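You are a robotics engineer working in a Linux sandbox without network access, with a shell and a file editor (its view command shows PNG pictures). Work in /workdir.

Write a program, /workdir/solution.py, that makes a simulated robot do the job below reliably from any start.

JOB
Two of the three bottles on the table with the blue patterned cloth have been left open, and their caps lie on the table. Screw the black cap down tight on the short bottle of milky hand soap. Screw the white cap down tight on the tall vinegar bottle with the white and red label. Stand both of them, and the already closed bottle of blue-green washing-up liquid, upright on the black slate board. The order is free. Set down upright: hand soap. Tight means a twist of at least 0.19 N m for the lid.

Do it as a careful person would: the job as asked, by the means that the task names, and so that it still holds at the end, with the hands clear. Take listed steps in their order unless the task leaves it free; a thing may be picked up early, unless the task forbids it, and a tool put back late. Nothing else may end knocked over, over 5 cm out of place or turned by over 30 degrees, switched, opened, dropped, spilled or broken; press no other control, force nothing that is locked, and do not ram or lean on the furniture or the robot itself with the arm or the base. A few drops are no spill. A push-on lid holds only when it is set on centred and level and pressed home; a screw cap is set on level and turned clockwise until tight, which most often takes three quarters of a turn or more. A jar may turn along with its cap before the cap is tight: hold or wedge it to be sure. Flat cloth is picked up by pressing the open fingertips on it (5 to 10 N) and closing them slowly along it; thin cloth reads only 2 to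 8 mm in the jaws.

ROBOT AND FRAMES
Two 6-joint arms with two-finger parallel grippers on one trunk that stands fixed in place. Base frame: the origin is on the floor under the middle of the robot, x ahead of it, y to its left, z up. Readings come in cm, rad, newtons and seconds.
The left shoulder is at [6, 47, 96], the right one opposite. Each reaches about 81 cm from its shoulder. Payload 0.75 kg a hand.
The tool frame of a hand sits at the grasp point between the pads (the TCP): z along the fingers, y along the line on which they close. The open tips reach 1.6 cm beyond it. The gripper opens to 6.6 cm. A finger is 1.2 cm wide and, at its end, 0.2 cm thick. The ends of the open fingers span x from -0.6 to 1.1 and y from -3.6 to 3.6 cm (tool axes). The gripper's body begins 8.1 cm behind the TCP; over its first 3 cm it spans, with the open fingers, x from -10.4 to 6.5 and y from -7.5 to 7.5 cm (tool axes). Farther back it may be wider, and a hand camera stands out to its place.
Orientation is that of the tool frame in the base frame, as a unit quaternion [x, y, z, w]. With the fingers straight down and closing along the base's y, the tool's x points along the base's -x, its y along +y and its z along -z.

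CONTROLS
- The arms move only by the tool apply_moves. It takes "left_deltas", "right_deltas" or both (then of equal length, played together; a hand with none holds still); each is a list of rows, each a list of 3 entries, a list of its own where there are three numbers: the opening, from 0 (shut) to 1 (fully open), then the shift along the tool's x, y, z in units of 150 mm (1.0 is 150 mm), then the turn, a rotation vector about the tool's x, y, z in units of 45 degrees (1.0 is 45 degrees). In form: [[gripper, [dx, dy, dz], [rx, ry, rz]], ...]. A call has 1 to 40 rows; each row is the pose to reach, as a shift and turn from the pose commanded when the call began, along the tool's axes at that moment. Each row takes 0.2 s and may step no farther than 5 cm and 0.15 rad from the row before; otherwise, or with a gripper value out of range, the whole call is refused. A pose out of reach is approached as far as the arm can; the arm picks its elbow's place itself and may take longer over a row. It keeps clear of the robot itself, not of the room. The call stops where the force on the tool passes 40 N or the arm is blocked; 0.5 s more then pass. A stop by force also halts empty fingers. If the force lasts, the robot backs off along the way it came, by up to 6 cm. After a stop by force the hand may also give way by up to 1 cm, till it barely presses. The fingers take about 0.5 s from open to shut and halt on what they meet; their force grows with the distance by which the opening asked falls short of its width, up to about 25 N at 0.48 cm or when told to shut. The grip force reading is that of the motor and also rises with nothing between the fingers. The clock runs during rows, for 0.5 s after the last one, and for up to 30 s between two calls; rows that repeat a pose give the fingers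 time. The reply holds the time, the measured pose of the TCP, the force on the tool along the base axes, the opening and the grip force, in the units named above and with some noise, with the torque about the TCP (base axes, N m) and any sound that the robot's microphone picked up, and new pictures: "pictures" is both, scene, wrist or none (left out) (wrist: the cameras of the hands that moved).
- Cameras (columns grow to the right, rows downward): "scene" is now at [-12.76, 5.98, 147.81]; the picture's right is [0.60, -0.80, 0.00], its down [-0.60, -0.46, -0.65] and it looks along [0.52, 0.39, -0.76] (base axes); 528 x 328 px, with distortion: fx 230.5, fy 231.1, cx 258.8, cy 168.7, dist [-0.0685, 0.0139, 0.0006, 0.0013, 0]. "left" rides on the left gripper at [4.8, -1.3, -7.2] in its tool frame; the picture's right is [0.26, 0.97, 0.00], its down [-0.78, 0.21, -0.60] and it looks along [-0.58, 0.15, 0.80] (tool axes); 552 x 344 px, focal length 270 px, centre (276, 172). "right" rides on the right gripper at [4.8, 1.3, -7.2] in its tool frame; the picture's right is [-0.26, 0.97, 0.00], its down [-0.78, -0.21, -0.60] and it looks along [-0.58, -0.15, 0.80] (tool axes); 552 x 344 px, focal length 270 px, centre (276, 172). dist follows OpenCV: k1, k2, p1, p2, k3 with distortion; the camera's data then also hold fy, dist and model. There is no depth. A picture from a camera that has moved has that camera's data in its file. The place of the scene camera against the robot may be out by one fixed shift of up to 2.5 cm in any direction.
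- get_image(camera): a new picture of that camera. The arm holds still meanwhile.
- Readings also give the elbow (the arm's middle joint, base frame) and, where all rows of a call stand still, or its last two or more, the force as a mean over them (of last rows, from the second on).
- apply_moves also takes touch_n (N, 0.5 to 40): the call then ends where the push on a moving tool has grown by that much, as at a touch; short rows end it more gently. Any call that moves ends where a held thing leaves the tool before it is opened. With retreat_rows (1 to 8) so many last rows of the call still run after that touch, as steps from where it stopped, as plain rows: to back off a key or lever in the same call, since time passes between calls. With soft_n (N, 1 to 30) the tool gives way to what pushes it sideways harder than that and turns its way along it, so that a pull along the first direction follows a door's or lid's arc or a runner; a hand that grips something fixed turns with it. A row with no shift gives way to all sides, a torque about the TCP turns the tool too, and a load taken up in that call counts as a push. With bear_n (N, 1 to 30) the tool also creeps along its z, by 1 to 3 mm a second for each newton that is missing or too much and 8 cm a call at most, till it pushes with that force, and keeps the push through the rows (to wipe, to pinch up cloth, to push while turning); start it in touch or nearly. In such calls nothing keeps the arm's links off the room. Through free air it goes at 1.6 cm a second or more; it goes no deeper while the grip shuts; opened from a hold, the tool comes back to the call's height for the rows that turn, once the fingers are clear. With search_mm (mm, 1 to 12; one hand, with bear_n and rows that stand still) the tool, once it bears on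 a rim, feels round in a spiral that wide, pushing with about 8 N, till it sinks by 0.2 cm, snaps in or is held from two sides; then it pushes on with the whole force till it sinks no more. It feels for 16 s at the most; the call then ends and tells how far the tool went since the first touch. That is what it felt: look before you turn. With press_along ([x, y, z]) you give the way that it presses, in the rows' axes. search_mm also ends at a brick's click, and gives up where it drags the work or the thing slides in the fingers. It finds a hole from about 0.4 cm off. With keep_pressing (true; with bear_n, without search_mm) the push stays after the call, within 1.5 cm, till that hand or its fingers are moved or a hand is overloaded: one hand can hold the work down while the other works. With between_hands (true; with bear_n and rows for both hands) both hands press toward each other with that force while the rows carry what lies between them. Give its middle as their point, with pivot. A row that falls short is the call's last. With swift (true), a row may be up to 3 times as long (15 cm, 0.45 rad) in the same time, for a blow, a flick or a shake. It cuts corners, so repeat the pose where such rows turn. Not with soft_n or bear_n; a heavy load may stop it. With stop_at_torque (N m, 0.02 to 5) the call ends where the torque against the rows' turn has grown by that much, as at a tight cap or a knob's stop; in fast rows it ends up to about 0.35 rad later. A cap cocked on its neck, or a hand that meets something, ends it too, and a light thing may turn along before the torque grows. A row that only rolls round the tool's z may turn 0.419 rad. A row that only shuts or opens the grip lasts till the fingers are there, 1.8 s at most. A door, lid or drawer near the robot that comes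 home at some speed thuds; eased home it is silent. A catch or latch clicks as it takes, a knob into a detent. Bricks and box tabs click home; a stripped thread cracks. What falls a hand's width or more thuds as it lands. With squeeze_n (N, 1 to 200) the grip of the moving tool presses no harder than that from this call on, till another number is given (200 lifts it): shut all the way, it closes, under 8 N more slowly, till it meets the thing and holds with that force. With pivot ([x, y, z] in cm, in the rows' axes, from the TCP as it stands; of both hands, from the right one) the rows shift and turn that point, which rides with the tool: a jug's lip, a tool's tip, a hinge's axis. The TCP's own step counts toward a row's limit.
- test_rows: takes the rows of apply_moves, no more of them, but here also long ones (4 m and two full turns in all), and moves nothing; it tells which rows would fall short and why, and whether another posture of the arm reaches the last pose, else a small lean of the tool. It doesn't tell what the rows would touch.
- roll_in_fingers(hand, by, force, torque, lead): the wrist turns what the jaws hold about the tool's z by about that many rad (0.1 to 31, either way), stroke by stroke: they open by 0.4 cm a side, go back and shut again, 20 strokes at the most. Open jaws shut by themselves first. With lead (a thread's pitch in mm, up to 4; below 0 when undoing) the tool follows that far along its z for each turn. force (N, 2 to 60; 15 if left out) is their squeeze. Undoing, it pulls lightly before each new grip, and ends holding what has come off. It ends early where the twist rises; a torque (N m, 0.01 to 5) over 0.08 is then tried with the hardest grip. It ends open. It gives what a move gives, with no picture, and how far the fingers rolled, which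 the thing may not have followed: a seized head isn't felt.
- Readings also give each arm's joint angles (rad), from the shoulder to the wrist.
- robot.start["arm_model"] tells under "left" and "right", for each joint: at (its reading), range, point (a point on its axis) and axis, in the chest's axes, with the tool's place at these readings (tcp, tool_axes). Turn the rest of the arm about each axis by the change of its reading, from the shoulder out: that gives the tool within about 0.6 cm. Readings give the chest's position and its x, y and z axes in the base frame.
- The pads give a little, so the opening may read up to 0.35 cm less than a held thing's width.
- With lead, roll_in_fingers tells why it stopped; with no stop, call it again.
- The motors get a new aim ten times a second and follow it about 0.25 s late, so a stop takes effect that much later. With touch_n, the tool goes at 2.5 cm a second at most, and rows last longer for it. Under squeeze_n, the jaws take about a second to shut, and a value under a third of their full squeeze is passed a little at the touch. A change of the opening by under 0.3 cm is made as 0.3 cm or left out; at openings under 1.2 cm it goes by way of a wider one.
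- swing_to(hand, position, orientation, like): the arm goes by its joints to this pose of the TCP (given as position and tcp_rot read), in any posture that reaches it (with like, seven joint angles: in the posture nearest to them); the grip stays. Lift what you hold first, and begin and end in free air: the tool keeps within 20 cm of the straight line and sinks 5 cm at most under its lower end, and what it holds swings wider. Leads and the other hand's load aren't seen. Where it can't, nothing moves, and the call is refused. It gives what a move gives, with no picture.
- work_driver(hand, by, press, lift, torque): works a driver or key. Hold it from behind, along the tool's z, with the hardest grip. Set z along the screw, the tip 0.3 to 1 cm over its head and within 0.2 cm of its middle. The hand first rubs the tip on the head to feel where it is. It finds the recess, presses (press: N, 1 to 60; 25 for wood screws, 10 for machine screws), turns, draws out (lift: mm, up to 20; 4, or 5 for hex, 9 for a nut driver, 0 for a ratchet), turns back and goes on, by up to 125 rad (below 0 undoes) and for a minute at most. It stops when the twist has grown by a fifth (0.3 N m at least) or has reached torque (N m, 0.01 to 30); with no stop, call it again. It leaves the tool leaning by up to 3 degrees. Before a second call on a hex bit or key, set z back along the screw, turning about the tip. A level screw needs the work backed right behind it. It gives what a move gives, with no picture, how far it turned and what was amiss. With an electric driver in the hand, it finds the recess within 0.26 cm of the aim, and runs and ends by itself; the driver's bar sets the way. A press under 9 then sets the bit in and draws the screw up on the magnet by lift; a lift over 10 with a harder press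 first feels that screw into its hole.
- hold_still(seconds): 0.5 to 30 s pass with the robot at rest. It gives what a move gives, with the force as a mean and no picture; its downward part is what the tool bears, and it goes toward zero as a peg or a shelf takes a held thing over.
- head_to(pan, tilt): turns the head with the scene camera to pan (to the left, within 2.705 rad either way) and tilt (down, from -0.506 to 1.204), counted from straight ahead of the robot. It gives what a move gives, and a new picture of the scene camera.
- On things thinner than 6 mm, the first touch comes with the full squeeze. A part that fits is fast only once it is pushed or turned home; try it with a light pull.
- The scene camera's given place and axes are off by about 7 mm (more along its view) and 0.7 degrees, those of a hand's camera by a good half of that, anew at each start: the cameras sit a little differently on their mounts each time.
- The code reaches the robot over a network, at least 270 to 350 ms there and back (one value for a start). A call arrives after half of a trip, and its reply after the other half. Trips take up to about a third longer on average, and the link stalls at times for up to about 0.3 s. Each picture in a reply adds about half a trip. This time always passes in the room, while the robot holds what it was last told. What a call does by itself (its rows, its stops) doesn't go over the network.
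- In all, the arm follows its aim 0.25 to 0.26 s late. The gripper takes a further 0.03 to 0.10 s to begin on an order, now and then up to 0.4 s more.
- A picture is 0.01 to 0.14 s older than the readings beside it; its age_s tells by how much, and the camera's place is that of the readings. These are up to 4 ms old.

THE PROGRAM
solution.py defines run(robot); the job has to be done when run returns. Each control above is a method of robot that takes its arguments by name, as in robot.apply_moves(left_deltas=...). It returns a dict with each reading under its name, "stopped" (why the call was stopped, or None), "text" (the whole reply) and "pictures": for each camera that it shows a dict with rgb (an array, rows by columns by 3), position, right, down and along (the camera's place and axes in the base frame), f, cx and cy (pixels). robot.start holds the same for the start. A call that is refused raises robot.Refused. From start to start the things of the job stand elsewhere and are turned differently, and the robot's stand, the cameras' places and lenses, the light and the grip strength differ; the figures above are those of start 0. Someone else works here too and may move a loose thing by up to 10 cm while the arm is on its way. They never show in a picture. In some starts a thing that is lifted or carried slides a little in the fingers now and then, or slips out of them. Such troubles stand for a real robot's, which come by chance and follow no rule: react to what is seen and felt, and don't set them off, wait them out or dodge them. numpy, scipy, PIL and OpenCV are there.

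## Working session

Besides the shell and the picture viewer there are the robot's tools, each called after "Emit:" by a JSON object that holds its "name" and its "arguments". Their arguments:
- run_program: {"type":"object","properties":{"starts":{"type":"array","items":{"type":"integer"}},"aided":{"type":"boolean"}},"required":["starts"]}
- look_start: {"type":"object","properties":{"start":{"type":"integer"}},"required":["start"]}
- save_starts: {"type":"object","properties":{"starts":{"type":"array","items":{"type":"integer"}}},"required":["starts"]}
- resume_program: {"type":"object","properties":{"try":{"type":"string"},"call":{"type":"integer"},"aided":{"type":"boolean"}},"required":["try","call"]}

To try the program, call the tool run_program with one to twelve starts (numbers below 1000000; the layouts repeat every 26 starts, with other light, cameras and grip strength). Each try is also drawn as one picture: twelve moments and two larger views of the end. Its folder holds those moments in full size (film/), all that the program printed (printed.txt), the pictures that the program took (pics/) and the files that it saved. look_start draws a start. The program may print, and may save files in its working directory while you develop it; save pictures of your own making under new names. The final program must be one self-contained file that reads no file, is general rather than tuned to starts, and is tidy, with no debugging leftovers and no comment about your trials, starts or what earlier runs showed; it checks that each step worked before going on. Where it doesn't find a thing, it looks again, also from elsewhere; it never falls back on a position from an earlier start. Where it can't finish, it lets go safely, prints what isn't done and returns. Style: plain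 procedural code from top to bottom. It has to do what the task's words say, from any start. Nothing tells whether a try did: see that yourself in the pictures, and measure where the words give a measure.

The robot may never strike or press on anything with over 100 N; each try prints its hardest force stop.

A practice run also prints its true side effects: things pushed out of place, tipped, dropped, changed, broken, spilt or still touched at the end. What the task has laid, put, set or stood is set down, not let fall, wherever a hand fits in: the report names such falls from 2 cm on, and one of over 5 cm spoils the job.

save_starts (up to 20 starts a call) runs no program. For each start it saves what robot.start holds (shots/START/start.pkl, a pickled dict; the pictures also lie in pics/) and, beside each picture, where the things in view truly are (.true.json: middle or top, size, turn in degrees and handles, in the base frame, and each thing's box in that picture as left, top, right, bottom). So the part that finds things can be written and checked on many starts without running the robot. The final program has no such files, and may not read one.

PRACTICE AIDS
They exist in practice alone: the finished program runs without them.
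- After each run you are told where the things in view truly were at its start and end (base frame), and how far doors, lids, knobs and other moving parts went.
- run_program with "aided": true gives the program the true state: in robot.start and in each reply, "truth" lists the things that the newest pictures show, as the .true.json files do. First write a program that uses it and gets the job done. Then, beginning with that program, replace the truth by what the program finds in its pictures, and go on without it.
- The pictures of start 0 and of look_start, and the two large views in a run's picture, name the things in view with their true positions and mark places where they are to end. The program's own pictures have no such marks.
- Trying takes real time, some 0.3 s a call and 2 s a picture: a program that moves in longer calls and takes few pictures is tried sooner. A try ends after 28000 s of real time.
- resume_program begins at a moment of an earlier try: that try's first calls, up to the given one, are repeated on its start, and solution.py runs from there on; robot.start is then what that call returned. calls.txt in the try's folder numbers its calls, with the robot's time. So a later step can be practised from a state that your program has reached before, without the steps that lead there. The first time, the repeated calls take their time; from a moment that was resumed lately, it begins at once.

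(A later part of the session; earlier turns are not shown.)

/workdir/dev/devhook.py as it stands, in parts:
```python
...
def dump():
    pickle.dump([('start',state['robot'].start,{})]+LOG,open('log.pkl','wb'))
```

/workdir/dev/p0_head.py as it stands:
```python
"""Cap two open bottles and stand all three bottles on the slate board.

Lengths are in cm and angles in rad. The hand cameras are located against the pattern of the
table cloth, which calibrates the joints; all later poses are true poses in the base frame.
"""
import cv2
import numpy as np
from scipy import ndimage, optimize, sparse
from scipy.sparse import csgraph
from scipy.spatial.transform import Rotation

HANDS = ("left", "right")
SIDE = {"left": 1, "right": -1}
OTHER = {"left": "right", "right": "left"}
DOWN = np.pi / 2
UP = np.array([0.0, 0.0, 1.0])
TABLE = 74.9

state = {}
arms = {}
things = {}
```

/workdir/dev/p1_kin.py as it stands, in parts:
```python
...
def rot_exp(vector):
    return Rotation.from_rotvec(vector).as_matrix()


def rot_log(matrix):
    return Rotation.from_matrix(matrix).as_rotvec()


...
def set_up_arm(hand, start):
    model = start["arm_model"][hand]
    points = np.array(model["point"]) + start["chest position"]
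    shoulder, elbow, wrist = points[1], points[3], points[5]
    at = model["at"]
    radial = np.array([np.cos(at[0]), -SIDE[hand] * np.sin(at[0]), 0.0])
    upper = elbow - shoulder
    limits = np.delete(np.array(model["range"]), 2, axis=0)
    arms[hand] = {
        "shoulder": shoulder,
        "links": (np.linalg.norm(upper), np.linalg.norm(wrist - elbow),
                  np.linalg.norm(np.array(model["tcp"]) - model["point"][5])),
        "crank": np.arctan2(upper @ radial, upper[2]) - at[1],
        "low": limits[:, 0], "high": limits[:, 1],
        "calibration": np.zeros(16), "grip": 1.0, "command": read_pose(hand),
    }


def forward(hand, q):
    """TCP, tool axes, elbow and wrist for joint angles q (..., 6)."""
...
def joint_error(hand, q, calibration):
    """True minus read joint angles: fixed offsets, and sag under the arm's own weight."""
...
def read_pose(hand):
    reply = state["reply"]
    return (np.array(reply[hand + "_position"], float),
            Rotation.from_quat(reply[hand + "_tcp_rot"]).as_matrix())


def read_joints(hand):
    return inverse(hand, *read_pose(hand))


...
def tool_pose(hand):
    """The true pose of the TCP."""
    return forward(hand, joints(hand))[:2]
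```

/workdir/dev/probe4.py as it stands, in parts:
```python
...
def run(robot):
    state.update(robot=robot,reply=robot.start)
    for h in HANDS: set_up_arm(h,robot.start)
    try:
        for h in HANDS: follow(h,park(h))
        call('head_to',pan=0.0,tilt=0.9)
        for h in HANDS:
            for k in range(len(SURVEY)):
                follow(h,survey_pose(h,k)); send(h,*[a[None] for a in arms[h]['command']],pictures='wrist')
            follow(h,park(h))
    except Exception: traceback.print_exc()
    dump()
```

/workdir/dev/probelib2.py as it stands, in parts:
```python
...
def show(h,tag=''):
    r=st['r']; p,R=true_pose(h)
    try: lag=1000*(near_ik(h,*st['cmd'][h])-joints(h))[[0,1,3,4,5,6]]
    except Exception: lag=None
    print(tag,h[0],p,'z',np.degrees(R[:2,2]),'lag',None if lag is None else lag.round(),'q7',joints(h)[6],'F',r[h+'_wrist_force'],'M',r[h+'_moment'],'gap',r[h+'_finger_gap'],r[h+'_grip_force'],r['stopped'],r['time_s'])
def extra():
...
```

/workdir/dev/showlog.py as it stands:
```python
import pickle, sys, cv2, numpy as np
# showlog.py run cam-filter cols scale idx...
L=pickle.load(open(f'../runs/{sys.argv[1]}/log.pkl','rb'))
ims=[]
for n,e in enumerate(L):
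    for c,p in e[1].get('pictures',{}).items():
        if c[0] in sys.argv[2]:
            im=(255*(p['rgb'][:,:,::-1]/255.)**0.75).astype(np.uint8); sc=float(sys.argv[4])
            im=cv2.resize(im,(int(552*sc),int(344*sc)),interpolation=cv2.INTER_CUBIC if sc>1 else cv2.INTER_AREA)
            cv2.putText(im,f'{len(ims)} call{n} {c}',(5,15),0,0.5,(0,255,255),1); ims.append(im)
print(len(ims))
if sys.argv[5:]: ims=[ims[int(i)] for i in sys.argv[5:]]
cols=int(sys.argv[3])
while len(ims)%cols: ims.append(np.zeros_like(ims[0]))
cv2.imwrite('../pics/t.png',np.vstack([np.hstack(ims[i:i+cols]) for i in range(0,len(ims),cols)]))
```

View /workdir/pics/t.png

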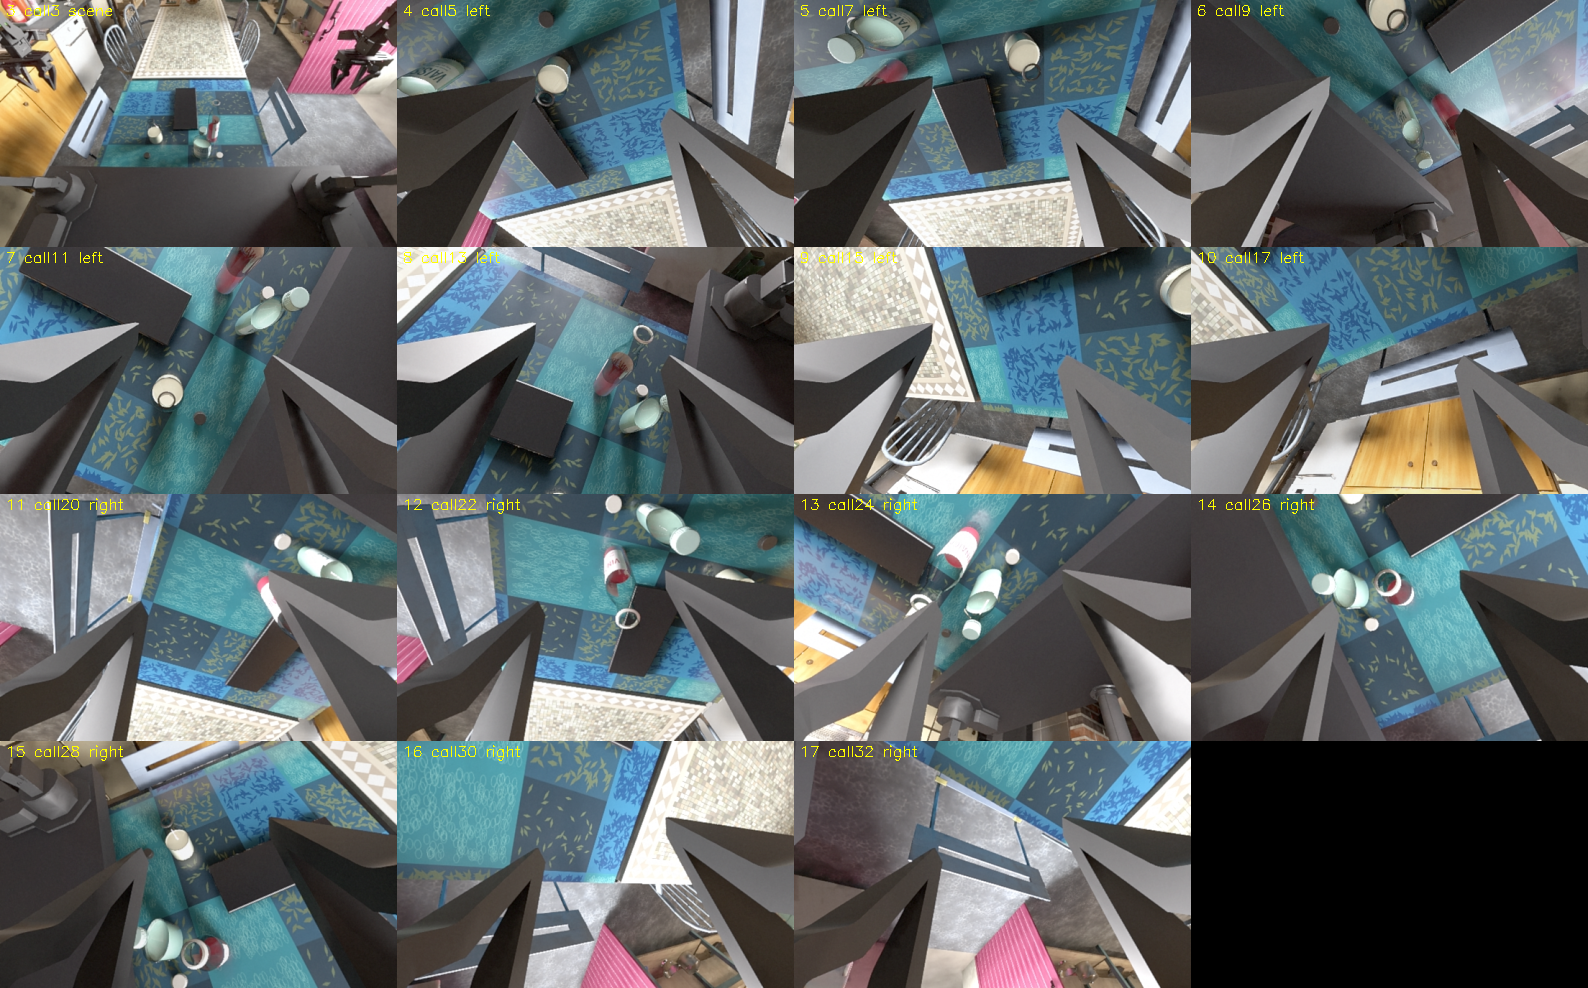

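```bash
cd /workdir/dev && cat > p3_vision.py <<'E'


# ---------------------------------------------------------------- cameras and calibration

def new_view(reply, camera):
    """A picture with its camera's pose, and a mask that leaves out the fingers."""
    picture = reply["pictures"][camera]
    lens = np.array([[picture["f"], 0, picture["cx"] - 0.5],
                     [0, picture.get("fy", picture["f"]), picture["cy"] - 0.5], [0, 0, 1.0]])
    rgb = np.ascontiguousarray(picture["rgb"], np.uint8)
    mask = np.full(rgb.shape[:2], 255, np.uint8)
    if picture.get("dist") is not None:
        rgb, mask = (cv2.undistort(a, lens, np.array(picture["dist"])) for a in (rgb, mask))
    axes = np.array([picture["right"], picture["down"], picture["along"]], float).T
    view = {"camera": camera, "rgb": rgb, "mask": mask, "lens": lens,
            "R": Rotation.from_matrix(axes).as_matrix(), "t": np.array(picture["position"], float)}
    if camera == "scene":
        return view
    tcp, tool = read_pose(camera)
    view.update(q=read_joints(camera), mount=(tool.T @ (view["t"] - tcp), tool.T @ view["R"]))
    view["t"], view["R"] = camera_pose(view, arms[camera]["calibration"])
    tcp, tool = tool_pose(camera)
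    for side in (-1, 1):
        corners = (FINGER + [0, reply[camera + "_finger_gap"] / 2, 0]) * [1, side, 1]
        pixels = np.clip(project(view, tcp + corners @ tool.T), -3000, 3000)
        cv2.fillConvexPoly(mask, cv2.convexHull(pixels.astype(np.int32)), 0)
    if not arms[camera]["calibration"].any():
        view["mask"] = cv2.erode(mask, np.ones((21, 21)))
    return view


def camera_pose(view, calibration):
    """Where a hand's camera is by the arm's calibrated model."""
    hand, q = view["camera"], view["q"]
    tcp, tool = forward(hand, q + joint_error(hand, q, calibration))[:2]
    place, axes = view["mount"]
    return tcp + tool @ (place + calibration[10:13]), tool @ rot_exp(calibration[13:]) @ axes


def project(view, points):
    c = (np.asarray(points, float) - view["t"]) @ view["R"] @ view["lens"].T
    return c[..., :2] / np.maximum(c[..., 2:], 1e-3)


def unproject(view, pixels, z):
    rays = np.c_[pixels, np.ones(len(pixels))] @ np.linalg.inv(view["lens"]).T @ view["R"].T
    return view["t"] + rays * ((z - view["t"][2]) / rays[:, 2:])


def nudged(view, step):
    return {**view, "t": view["t"] + step[:3], "R": rot_exp(step[3:]) @ view["R"]}


def from_above(view, image, z, box, pitch):
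    """The picture as it lies on the level plane at z: columns run along x, rows along y."""
    x0, x1, y0, y1 = box
    plane = np.c_[[pitch, 0, 0], [0, pitch, 0], [x0, y0, z] - view["t"]]
    size = int((x1 - x0) / pitch) + 1, int((y1 - y0) / pitch) + 1
    homography = view["lens"] @ view["R"].T @ plane
    flags = cv2.INTER_LINEAR | cv2.WARP_INVERSE_MAP
    seen = cv2.warpPerspective(view["mask"], homography, size, flags=flags) == 255
    x, y = np.meshgrid(x0 + pitch * np.arange(size[0]) - view["t"][0],
                       y0 + pitch * np.arange(size[1]) - view["t"][1], sparse=True)
    height = view["t"][2] - z
    seen &= x * view["R"][0, 2] + y * view["R"][1, 2] > height * view["R"][2, 2]
    seen &= np.hypot(x, y) < 2.4 * height
    return cv2.warpPerspective(image, homography, size, flags=flags), seen


def cloth_pattern(view, pitch):
    """The cloth's pattern from above, with light and shade evened out."""
    grey = cv2.cvtColor(view["rgb"], cv2.COLOR_RGB2GRAY).astype(np.float32)
    blur = 0.3 * pitch * view["lens"][0, 0] / (view["t"][2] - state["table"])
    grey, seen = from_above(view, cv2.GaussianBlur(grey, (0, 0), blur), state["table"],
                            state["cloth"], pitch)
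    weight = seen.astype(np.float32)

    def smooth(image, sigma):
        return (cv2.GaussianBlur(image * weight, (0, 0), sigma)
                / (cv2.GaussianBlur(weight, (0, 0), sigma) + 1e-4))

    grey = np.log(grey + 10)
    detail = smooth(grey, 0.7) - smooth(grey, 0.9 / pitch)
    return detail / np.sqrt(smooth(detail ** 2, 1.2 / pitch) + 0.02 ** 2) * weight, seen


def cloth_marks(view):
    """Pixels and descriptors of the marks in the cloth's pattern."""
    pitch = 0.14
    pattern, seen = cloth_pattern(view, pitch)
    image = np.clip(128 + 45 * pattern, 0, 255).astype(np.uint8)
    sift = cv2.SIFT_create(1800)
    found = sift.detect(image, cv2.erode(seen.astype(np.uint8), np.ones((9, 9))))
    found = [cv2.KeyPoint(*k.pt, k.size, 0, k.response, k.octave)
             for k in {k.pt: k for k in found}.values()]
    if not found:
        return np.zeros((0, 2)), np.zeros((0, 128), np.float32)
    found, descriptors = sift.compute(image, found)
    places = (np.array([k.pt for k in found]) - 0.25) * pitch + state["cloth"][::2]
    return project(view, np.c_[places, np.full(len(places), state["table"])]), descriptors


def match_marks(places_a, looks_a, places_b, looks_b, reach):
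    """Index pairs of marks that look alike, lie within reach and agree on one plane."""
    none = np.zeros(0, int), np.zeros(0, int)
    if min(len(places_a), len(places_b)) < 15:
        return none
    unlike = (looks_a ** 2).sum(1)[:, None] + (looks_b ** 2).sum(1) - 2 * looks_a @ looks_b.T
    a, b = places_a[:, :2].astype(np.float32), places_b[:, :2].astype(np.float32)
    unlike[(a ** 2).sum(1)[:, None] + (b ** 2).sum(1) - 2 * a @ b.T > reach ** 2] = np.inf
    j = unlike.argmin(1)
    i = np.nonzero((unlike.argmin(0)[j] == np.arange(len(j))) & (unlike.min(1) < 260 ** 2))[0]
    if len(i) < 15:
        return none
    agree = cv2.findHomography(a[i], b[j[i]], cv2.RANSAC, 0.25, maxIters=3000)[1]
    i = i[agree[:, 0] > 0] if agree is not None else i[:0]
    return (i, j[i]) if len(i) >= 15 else none


def slopes(function, size, step=1e-4):
    value = function(np.zeros(size))
    return value, np.stack([(function(step * e) - value) / step for e in np.eye(size)], -1)


def adjust(views, pairs):
    """Fit both arms' calibrations, the table's height and each view's small slack to the matches."""
    spread = np.r_[np.tile(CALIBRATION_SPREAD, 2), 1.0, np.tile(SLACK, len(views))]
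    x = np.zeros(len(spread))

    def posed(k, step=np.zeros(23)):
        view = views[k]
        own = x[columns[k]] + step
        t, axes = camera_pose(view, own[:16])
        return nudged({**view, "t": t - own[16] * UP, "R": axes}, own[17:])

    def transfer(a, b, pixels_a, pixels_b):
        return np.r_[project(b, unproject(a, pixels_a, TABLE)) - pixels_b,
                     project(a, unproject(b, pixels_b, TABLE)) - pixels_a].ravel()

    def offset(moved, view):
        return np.r_[moved["t"] - view["t"], rot_log(moved["R"] @ view["R"].T)]

    columns = [np.r_[16 * HANDS.index(v["camera"]) + np.arange(16), 32, 33 + 6 * k + np.arange(6)]
               for k, v in enumerate(views)]
    for width in (50, 10, 3, 1.5, 1, 1, 1):
        now = [posed(k) for k in range(len(views))]
        chain = np.zeros((len(views), 6, len(x)))
        for k, view in enumerate(now):
            chain[k][:, columns[k]] = slopes(lambda s: offset(posed(k, s), view), 23)[1]
        normal, pull = np.diag(spread ** -2.0), -x / spread ** 2
        for (i, j), pixels in pairs.items():
            error, slope = slopes(
                lambda s: transfer(nudged(now[i], s[:6]), nudged(now[j], s[6:]), *pixels), 12)
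            weighted = slope.T / (1 + (error / width) ** 2) / width ** 2
            link = np.vstack(chain[[i, j]])
            normal += link.T @ (weighted @ slope) @ link
            pull -= link.T @ (weighted @ error)
        x += np.linalg.solve(normal, pull)
    state["table"] = TABLE + x[32]
    for k, view in enumerate(views):
        fitted = posed(k)
        view.update(t=fitted["t"] + x[32] * UP, R=fitted["R"])
    for k, hand in enumerate(HANDS):
        arms[hand]["calibration"] = x[16 * k:16 * k + 16]
    state['dbg']=(x,np.sqrt(np.diag(np.linalg.inv(normal))))


def calibrate(views):
    """Calibrate from overlapping views and keep the cloth's marks as a map. True if it held."""
    for reach in (12.0, 1.5):
        marks = [cloth_marks(view) for view in views]
        places = [unproject(v, m[0], state["table"]) for v, m in zip(views, marks)]
        pairs, shared = {}, [np.zeros(len(p), bool) for p in places]
        for a in range(len(views)):
            for b in range(a):
                i, j = match_marks(places[a], marks[a][1], places[b], marks[b][1], reach)
                if len(i):
                    pairs[a, b] = marks[a][0][i], marks[b][0][j]
                    shared[a][i] = shared[b][j] = True
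        adjust(views, pairs)
    state["map"] = (
        np.vstack([unproject(v, m[0][s], state["table"]) for v, m, s in zip(views, marks, shared)]),
        np.vstack([m[1][s] for m, s in zip(marks, shared)]))
    state['dbg2']=[int(s.sum()) for s in shared]
    return all(sum(s.sum() > 40 for v, s in zip(views, shared) if v["camera"] == hand) >= 4
               for hand in HANDS)


def fit_pose(view, places, pixels, spread):
    """Move the view's camera so that the places fall on their pixels."""
    step = np.zeros(6)
    for width in (10, 3, 1, 1, 1):
        error, slope = slopes(lambda s: (project(nudged(view, step + s), places) - pixels).ravel(), 6)
        weighted = slope.T / (1 + (error / width) ** 2) / width ** 2
        step -= np.linalg.solve(weighted @ slope + np.diag(spread ** -2.0),
                                weighted @ error + step / spread ** 2)
    view.update(nudged(view, step))


def locate(view):
    """Refine a hand camera's pose against the map of the cloth."""
    pixels, looks = cloth_marks(view)
    i, j = match_marks(unproject(view, pixels, state["table"]), looks, *state["map"], 2.5)
    if len(i):
        fit_pose(view, state["map"][0][j], pixels[i], 2.5 * SLACK)
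    view['n']=len(i)
    return view


def find_cloth(view):
    """The blue cloth's bounds (x0, x1, y0, y1) in the scene camera's picture, or None."""
    rgb, seen = from_above(view, view["rgb"], TABLE, (25, 80, -80, 80), 1.0)
    rgb = cv2.blur(rgb, (3, 3)).astype(float) + 5
    blue = seen & (rgb[..., 0] < 0.75 * rgb[..., 1:].mean(-1))
    rows = ndimage.binary_closing(blue.mean(1) > 0.45, np.ones(22))
    labels, count = ndimage.label(rows)
    if not count:
        return None
    y = np.nonzero(labels == 1 + np.bincount(labels)[1:].argmax())[0] - 80.0
    return np.array([18.0, 90.0, y[0], y[-1]]) if len(y) > 50 else None
E
cat >> p0_head.py <<'E'

# Corners of a finger in the tool's axes, from its inner face outward, with a small margin.
FINGER = np.array([[x, y, z] for x, z, out in ((-0.8, 1.9, 0.5), (0.8, 1.9, 0.5), (-0.9, -1.0, 2.0),
                                              (-2.2, -5.0, 3.5), (2.2, -3.0, 3.5))
                   for y in (-0.2, out)])
# Joint offsets, sag per N m, and the shift and turn of a hand's camera on its mount.
CALIBRATION_SPREAD = np.r_[[0.03] * 3, [0.08] * 3, [0.006] * 4, [0.4] * 3, [0.006] * 3]
SLACK = np.r_[[0.1] * 3, [0.003] * 3]
E
cat > offl.py <<'E'
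import sys,pickle,time,os,json,glob
PARTS=['p0_head','p1_kin','p2_motion','p3_vision','p4_detect','p5_plan']
src=''.join(open(f'/workdir/dev/{p}.py').read() for p in PARTS if os.path.exists(f'/workdir/dev/{p}.py'))
exec(compile(src,'parts','exec'))
np.set_printoptions(precision=2,suppress=True,linewidth=200)
def load(run): return pickle.load(open(f'/workdir/runs/{run}/log.pkl','rb'))
def begin(L):
    state.clear(); things.clear(); state.update(reply=L[0][1],table=TABLE)
    for h in HANDS: set_up_arm(h,L[0][1])
def views_of(L,cams=HANDS):
    V=[]
    for n,(c,r,a) in enumerate(L):
        if 'left_position' in r: state['reply']=r
        if n==0: continue
        for cam in r.get('pictures',{}):
            if cam in cams: V.append(new_view(r,cam)); V[-1]['call']=n; V[-1]['truth']=r.get('truth'); V[-1]['gap']=state['reply'].get(cam+'_finger_gap')
    return V
E
cat > t_cal.py <<'E'
from offl import *
ims=[]
for run in sys.argv[1:]:
    L=load(run); begin(L)
    S=views_of(L,['scene'])[0]; state['cloth']=find_cloth(S)
    V=views_of(L); t=time.time(); ok=calibrate(V); x,sd=state['dbg']
    print(run,ok,'t %.1f'%(time.time()-t),'cloth',state['cloth'],'table %.2f +- %.2f'%(state['table'],sd[32]),state['dbg2'],len(state['map'][0]))
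    for k in (0,16): print('   dq',np.degrees(x[k:k+6]),'sag',np.degrees(x[k+6:k+10]),'X',x[k+10:k+13],sd[k+10:k+13],np.degrees(x[k+13:k+16]))
    sl=x[33:].reshape(-1,6); print('   slack rms',sl[:,:3].std(0),np.degrees(sl[:,3:].std(0)))
    pickle.dump((V,S,dict(state),dict(arms)),open(f'/workdir/runs/{run}/cal.pkl','wb'))
    for h in HANDS:
        v=[v for v in V if v['camera']==h][3]; c=arms[h]['calibration']
        vv=dict(v,t=v['mount'][0]+c[10:13],R=rot_exp(c[13:])@v['mount'][1])
        im=cv2.resize((255*(v['rgb'][:,:,::-1]/255.)**0.6).astype(np.uint8),None,fx=3,fy=3,interpolation=cv2.INTER_CUBIC)
        for sg in (-1,1):
            for p in [(-0.6,3.3,1.6),(0.6,3.3,1.6),(0,3.3,0)]:
                cv2.circle(im,tuple((project(vv,np.array(p)*[1,sg,1])*3+1).round().astype(int)),2,(0,0,255),-1)
            u=(project(vv,[0,sg*3.3,1.6])*3).astype(int); ims.append(im[u[1]-70:u[1]+70,u[0]-70:u[0]+70])
cv2.imwrite('../pics/t.png',np.hstack([np.vstack(ims[k:k+4]) for k in range(0,len(ims),4)]))
E
python3 t_cal.py 009_start{0,2,4,11,14,25}
```

```text
009_start0 True t 14.3 cloth [ 18.  90. -42.  64.] table 75.05 +- 0.17 [631, 769, 636, 880, 724, 513, 534, 606, 763, 747, 703, 748, 563, 155] 8972
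   dq [-0.91 -0.19  0.12  1.92  0.77 -1.59] sag [-0.02  0.04  0.01  0.05] X [ 0.26 -0.32 -0.41] [0.05 0.05 0.11] [-0.01  0.06  0.02]
   dq [-0.02 -0.4  -0.02  1.06 -0.64  2.27] sag [-0.01  0.09 -0.    0.02] X [ 0.54 -0.38 -0.79] [0.05 0.05 0.11] [ 0.39 -0.21  0.05]
   slack rms [0.03 0.02 0.02] [0.03 0.03 0.03]
009_start2 True t 11.9 cloth [ 18.  90. -56.  50.] table 75.14 +- 0.17 [797, 709, 652, 706, 545, 433, 498, 757, 784, 637, 745, 703, 659, 220] 8845
   dq [ 0.03  0.22 -0.25  1.12 -0.37  2.55] sag [-0.01 -0.02 -0.02  0.07] X [-0.7   0.56  0.98] [0.05 0.05 0.11] [-0.1  -0.01 -0.04]
   dq [-0.65 -0.05  0.3   1.16  0.57 -2.55] sag [-0.   -0.06 -0.04 -0.05] X [-0.08  0.26 -0.03] [0.05 0.05 0.11] [ 0.09 -0.08 -0.03]
   slack rms [0.02 0.02 0.02] [0.03 0.02 0.04]
009_start4 True t 11.1 cloth [ 18.  90. -51.  47.] table 75.05 +- 0.17 [855, 794, 633, 644, 661, 497, 535, 887, 852, 502, 732, 717, 739, 281] 9329
   dq [ 0.55  0.13  0.23 -0.84  1.35 -1.11] sag [ 0.   -0.04  0.   -0.  ] X [ 0.11 -0.39  0.58] [0.05 0.05 0.11] [-0.31 -0.11  0.03]
   dq [-0.35 -0.07 -0.16  0.79  2.87 -3.63] sag [-0.01  0.04  0.03  0.02] X [ 0.48 -0.24  0.06] [0.05 0.05 0.11] [ 0.05 -0.14  0.  ]
   slack rms [0.01 0.02 0.02] [0.03 0.01 0.02]
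009_start11 True t 13.6 cloth [ 18.  90. -66.  41.] table 74.61 +- 0.17 [877, 698, 555, 685, 768, 613, 376, 874, 911, 629, 831, 858, 734, 395] 9804
   dq [ 0.65  0.45  0.86 -3.66  1.79 -0.83] sag [ 0.01 -0.13  0.07 -0.01] X [0.01 0.07 0.04] [0.05 0.05 0.11] [ 0.09 -0.34  0.  ]
   dq [ 0.54  0.16  0.24 -0.31 -0.33  2.28] sag [ 0.   -0.02 -0.02 -0.  ] X [-0.3  -0.21  0.22] [0.05 0.05 0.11] [-0.51 -0.33  0.02]
   slack rms [0.02 0.02 0.02] [0.05 0.03 0.02]
009_start14 True t 12.1 cloth [ 18.  90. -69.  29.] table 74.36 +- 0.18 [744, 706, 741, 868, 561, 445, 104, 694, 770, 780, 851, 687, 374, 304] 8629
   dq [ 2.88  0.75 -0.33 -6.32 -3.97 -2.06] sag [ 0.02 -0.09  0.04 -0.  ] X [-0.47 -0.22  0.56] [0.05 0.05 0.12] [ 0.17 -0.02  0.03]
   dq [-0.56  0.44 -0.63 -0.93  0.35 -0.77] sag [ 0.    0.02 -0.03 -0.07] X [ 0.43  0.1  -0.02] [0.05 0.05 0.12] [ 0.23  0.03 -0.  ]
   slack rms [0.04 0.03 0.04] [0.04 0.03 0.04]
009_start25 True t 12.1 cloth [ 18.  90. -67.  29.] table 74.84 +- 0.17 [772, 985, 651, 834, 611, 582, 134, 659, 881, 811, 903, 882, 319, 364] 9388
   dq [ 0.21  0.49  0.06 -0.11 -2.23  5.04] sag [ 0.02 -0.15  0.02 -0.04] X [-0.29 -0.2  -0.09] [0.05 0.05 0.12] [ 0.07  0.22 -0.01]
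   dq [-0.17 -0.07 -0.35  0.18 -2.26  4.04] sag [0.   0.06 0.02 0.01] X [-0.09  0.07  0.42] [0.05 0.05 0.12] [-0.44 -0.22  0.02]
   slack rms [0.02 0.01 0.02] [0.05 0.02 0.02]
```

View /workdir/pics/t.png

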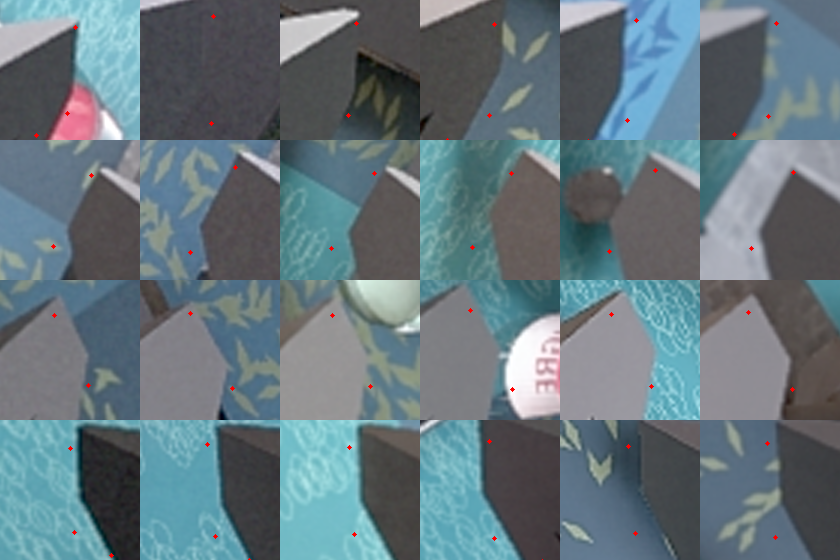

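```bash
cd /workdir/dev && cat > t_prof0.py <<'E'
from offl import *
L=[(e[0],e[1],{}) for e in load('005_start1')]; begin(L)
S=views_of(L,['scene'])[0]; state['cloth']=find_cloth(S)
V=views_of(L); ok=calibrate(V); x,sd=state['dbg']; print(state['table'],state['dbg2'])
for k in (0,16): print('   dq',np.degrees(x[k:k+6]),'sag',np.degrees(x[k+6:k+10]),'X',x[k+10:k+13],sd[k+10:k+13],np.degrees(x[k+13:k+16]))
pickle.dump((V,S,dict(state),dict(arms)),open(f'/workdir/runs/005_start1/cal.pkl','wb'))
E
python3 t_prof0.py
cat > t_prof.py <<'E'
from offl import *
V,S,st,ar=pickle.load(open('/workdir/runs/005_start1/cal.pkl','rb')); state.update(st); arms.update(ar)
T=state['table']
def side(v,c,H,W=5,res=0.035):
    d=np.array(c)-v['t'][:2]; d/=np.linalg.norm(d); n=np.array([d[1],-d[0]])
    a,h=np.meshgrid(np.arange(-W,W,res),np.arange(H,-1,-res))
    P=np.stack([c[0]+a*n[0],c[1]+a*n[1],T+h],-1); u=project(v,P).astype(np.float32)
    im=cv2.remap((255*(v['rgb'][:,:,::-1]/255.)**0.6).astype(np.uint8),u[...,0],u[...,1],cv2.INTER_CUBIC)
    for k in range(0,int(H)):
        y=int((H-k)/res); cv2.line(im,(0,y),(14,y),(0,255,255),1); cv2.line(im,(im.shape[1]//2-3,y),(im.shape[1]//2+3,y),(0,255,255),1); cv2.putText(im,str(k),(15,y+4),0,0.35,(0,255,255),1)
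    for k in range(-4,5):
        for hh in (3,9,15,21): cv2.circle(im,(int((k+W)/res),int((H-hh)/res)),1,(0,0,255),-1)
    return im
print([(k,v['camera'],v['t']) for k,v in enumerate(V)][-6:])
cv2.imwrite('../pics/t.png',np.hstack([side(V[-5],(42,4),28),side(V[-4],(42,4),28),side(V[-3],(31.3,-17.6),28),side(V[-1],(31.3,-17.6),28),side(V[-1],(38.5,-7.1),28)]))
E
python3 t_prof.py
```

```text
Traceback (most recent call last):
  File "/workdir/dev/t_prof0.py", line 4, in <module>
    V=views_of(L); ok=calibrate(V); x,sd=state['dbg']; print(state['table'],state['dbg2'])
  File "/workdir/dev/offl.py", line 16, in views_of
    if cam in cams: V.append(new_view(r,cam)); V[-1]['call']=n; V[-1]['truth']=r.get('truth'); V[-1]['gap']=state['reply'].get(cam+'_finger_gap')
                             ~~~~~~~~^^^^^^^
  File "parts", line 220, in new_view
KeyError: 'left_finger_gap'
Traceback (most recent call last):
  File "/workdir/dev/t_prof.py", line 2, in <module>
    V,S,st,ar=pickle.load(open('/workdir/runs/005_start1/cal.pkl','rb')); state.update(st); arms.update(ar)
                          ~~~~^^^^^^^^^^^^^^^^^^^^^^^^^^^^^^^^^^^^^^^^^
FileNotFoundError: [Errno 2] No such file or directory: '/workdir/runs/005_start1/cal.pkl'
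```

View /workdir/pics/t.png

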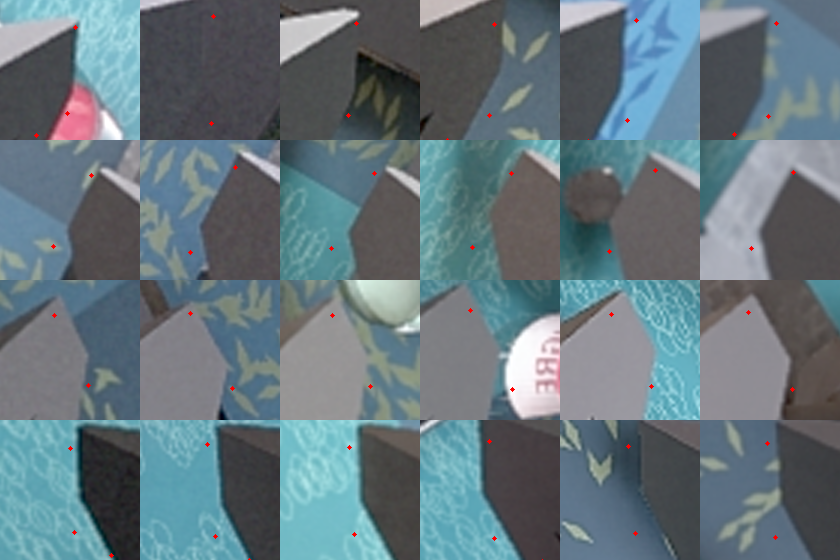

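```bash
cd /workdir/dev && sed -i 's/corners = (FINGER + \[0, reply\[camera + "_finger_gap"\] \/ 2, 0\])/corners = (FINGER + [0, finger_gap(camera) \/ 2, 0])/' p3_vision.py && cat >> p1_kin.py <<'E'


def finger_gap(hand):
    return state["reply"][hand + "_finger_gap"]
E
python3 t_prof0.py && python3 t_prof.py
```

```text
74.51897322117637 [928, 763, 723, 532, 900, 637, 923, 857, 816, 669, 762, 436, 181, 98, 255, 195, 187]
   dq [ 1.28 -0.25  0.46 -2.72 -2.55  0.34] sag [ 0.02 -0.01 -0.1   0.06] X [ 0.28 -0.53 -0.2 ] [0.13 0.09 0.15] [-0.26 -0.01  0.03]
   dq [ 0.11  0.59 -0.94 -3.03  1.88 -4.65] sag [-0.01  0.12  0.18  0.23] X [-0.09  0.22 -0.59] [0.13 0.08 0.11] [-0.05  0.17 -0.04]
[(11, 'left', array([ 41.02,  25.72, 109.05])), (12, 'left', array([38.12, 22.99, 98.65])), (13, 'left', array([38.82, 16.19, 94.96])), (14, 'right', array([ 33.25, -34.27, 108.09])), (15, 'right', array([ 32.26, -28.92, 105.56])), (16, 'right', array([ 38.8 , -29.23, 105.97]))]
```

View /workdir/pics/t.png

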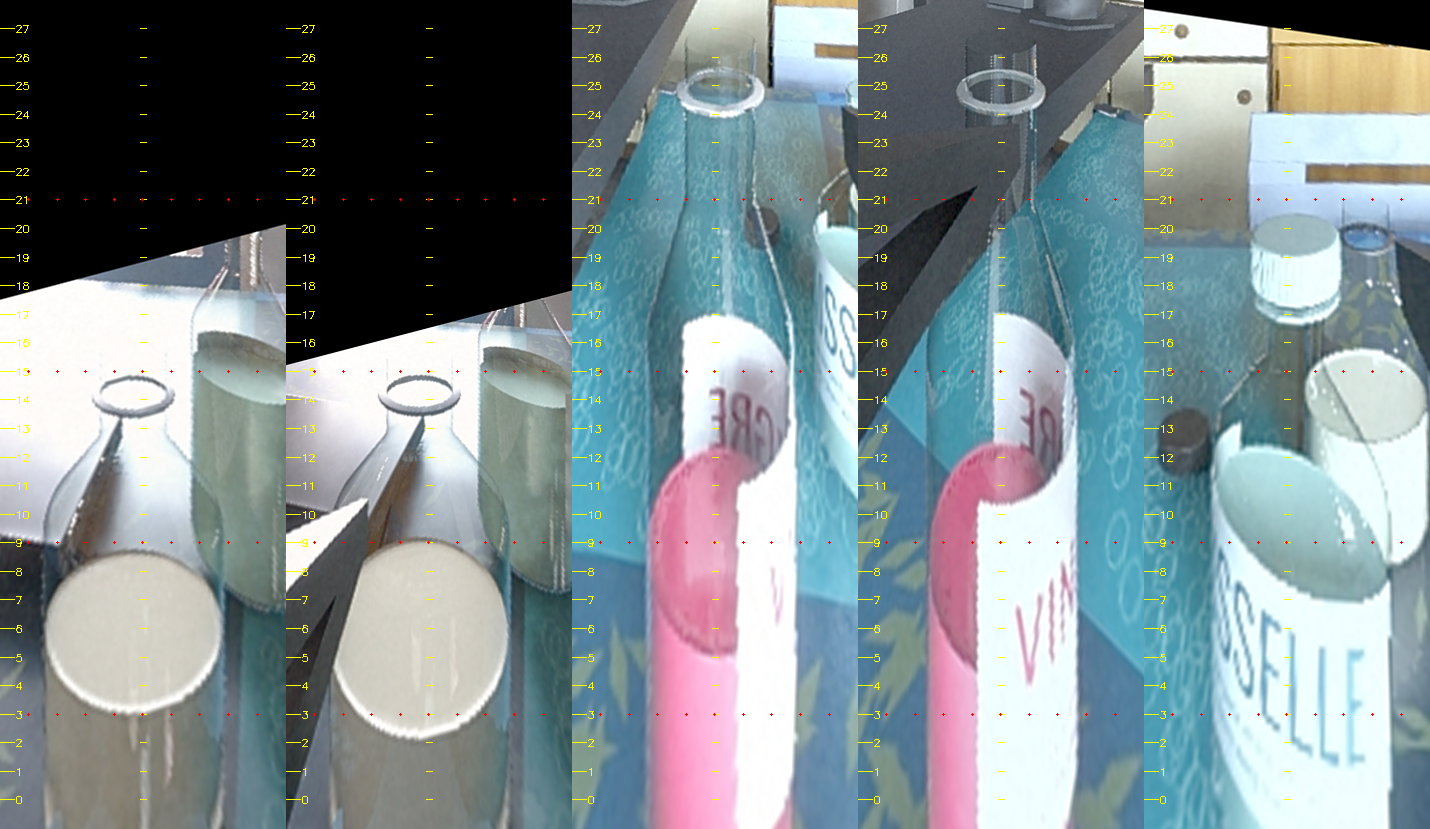

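```bash
cd /workdir/dev
cat > t_plate.py <<'E'
from offl import *
V,S,st,ar=pickle.load(open('/workdir/runs/005_start1/cal.pkl','rb')); state.update(st); arms.update(ar)
def draw(v,segs):
    im=(255*(v['rgb'][:,:,::-1]/255.)**0.5).astype(np.uint8).copy(); im=cv2.resize(im,None,fx=1.4,fy=1.4)
    for a,b,c in segs:
        P=np.linspace(a,b,60); ok=(P-v['t'])@v['R'][:,2]>2
        for u in project(v,P[ok]): cv2.circle(im,tuple((u*1.4).astype(int)),1,c,-1)
    return im
segs=[((16,-60,88),(16,60,88),(0,0,255)),((16,-60,84),(16,60,84),(0,255,0)),((18,-60,74.5),(18,60,74.5),(0,255,255))]
ims=[draw(v,segs) for v in (V[11],V[14],V[16])]+[cv2.resize(draw(S,segs),(773,482))]
cv2.imwrite('../pics/t.png',np.vstack([np.hstack(ims[:2]),np.hstack(ims[2:])]))
E
python3 t_plate.py
```

```text
(no output)
```

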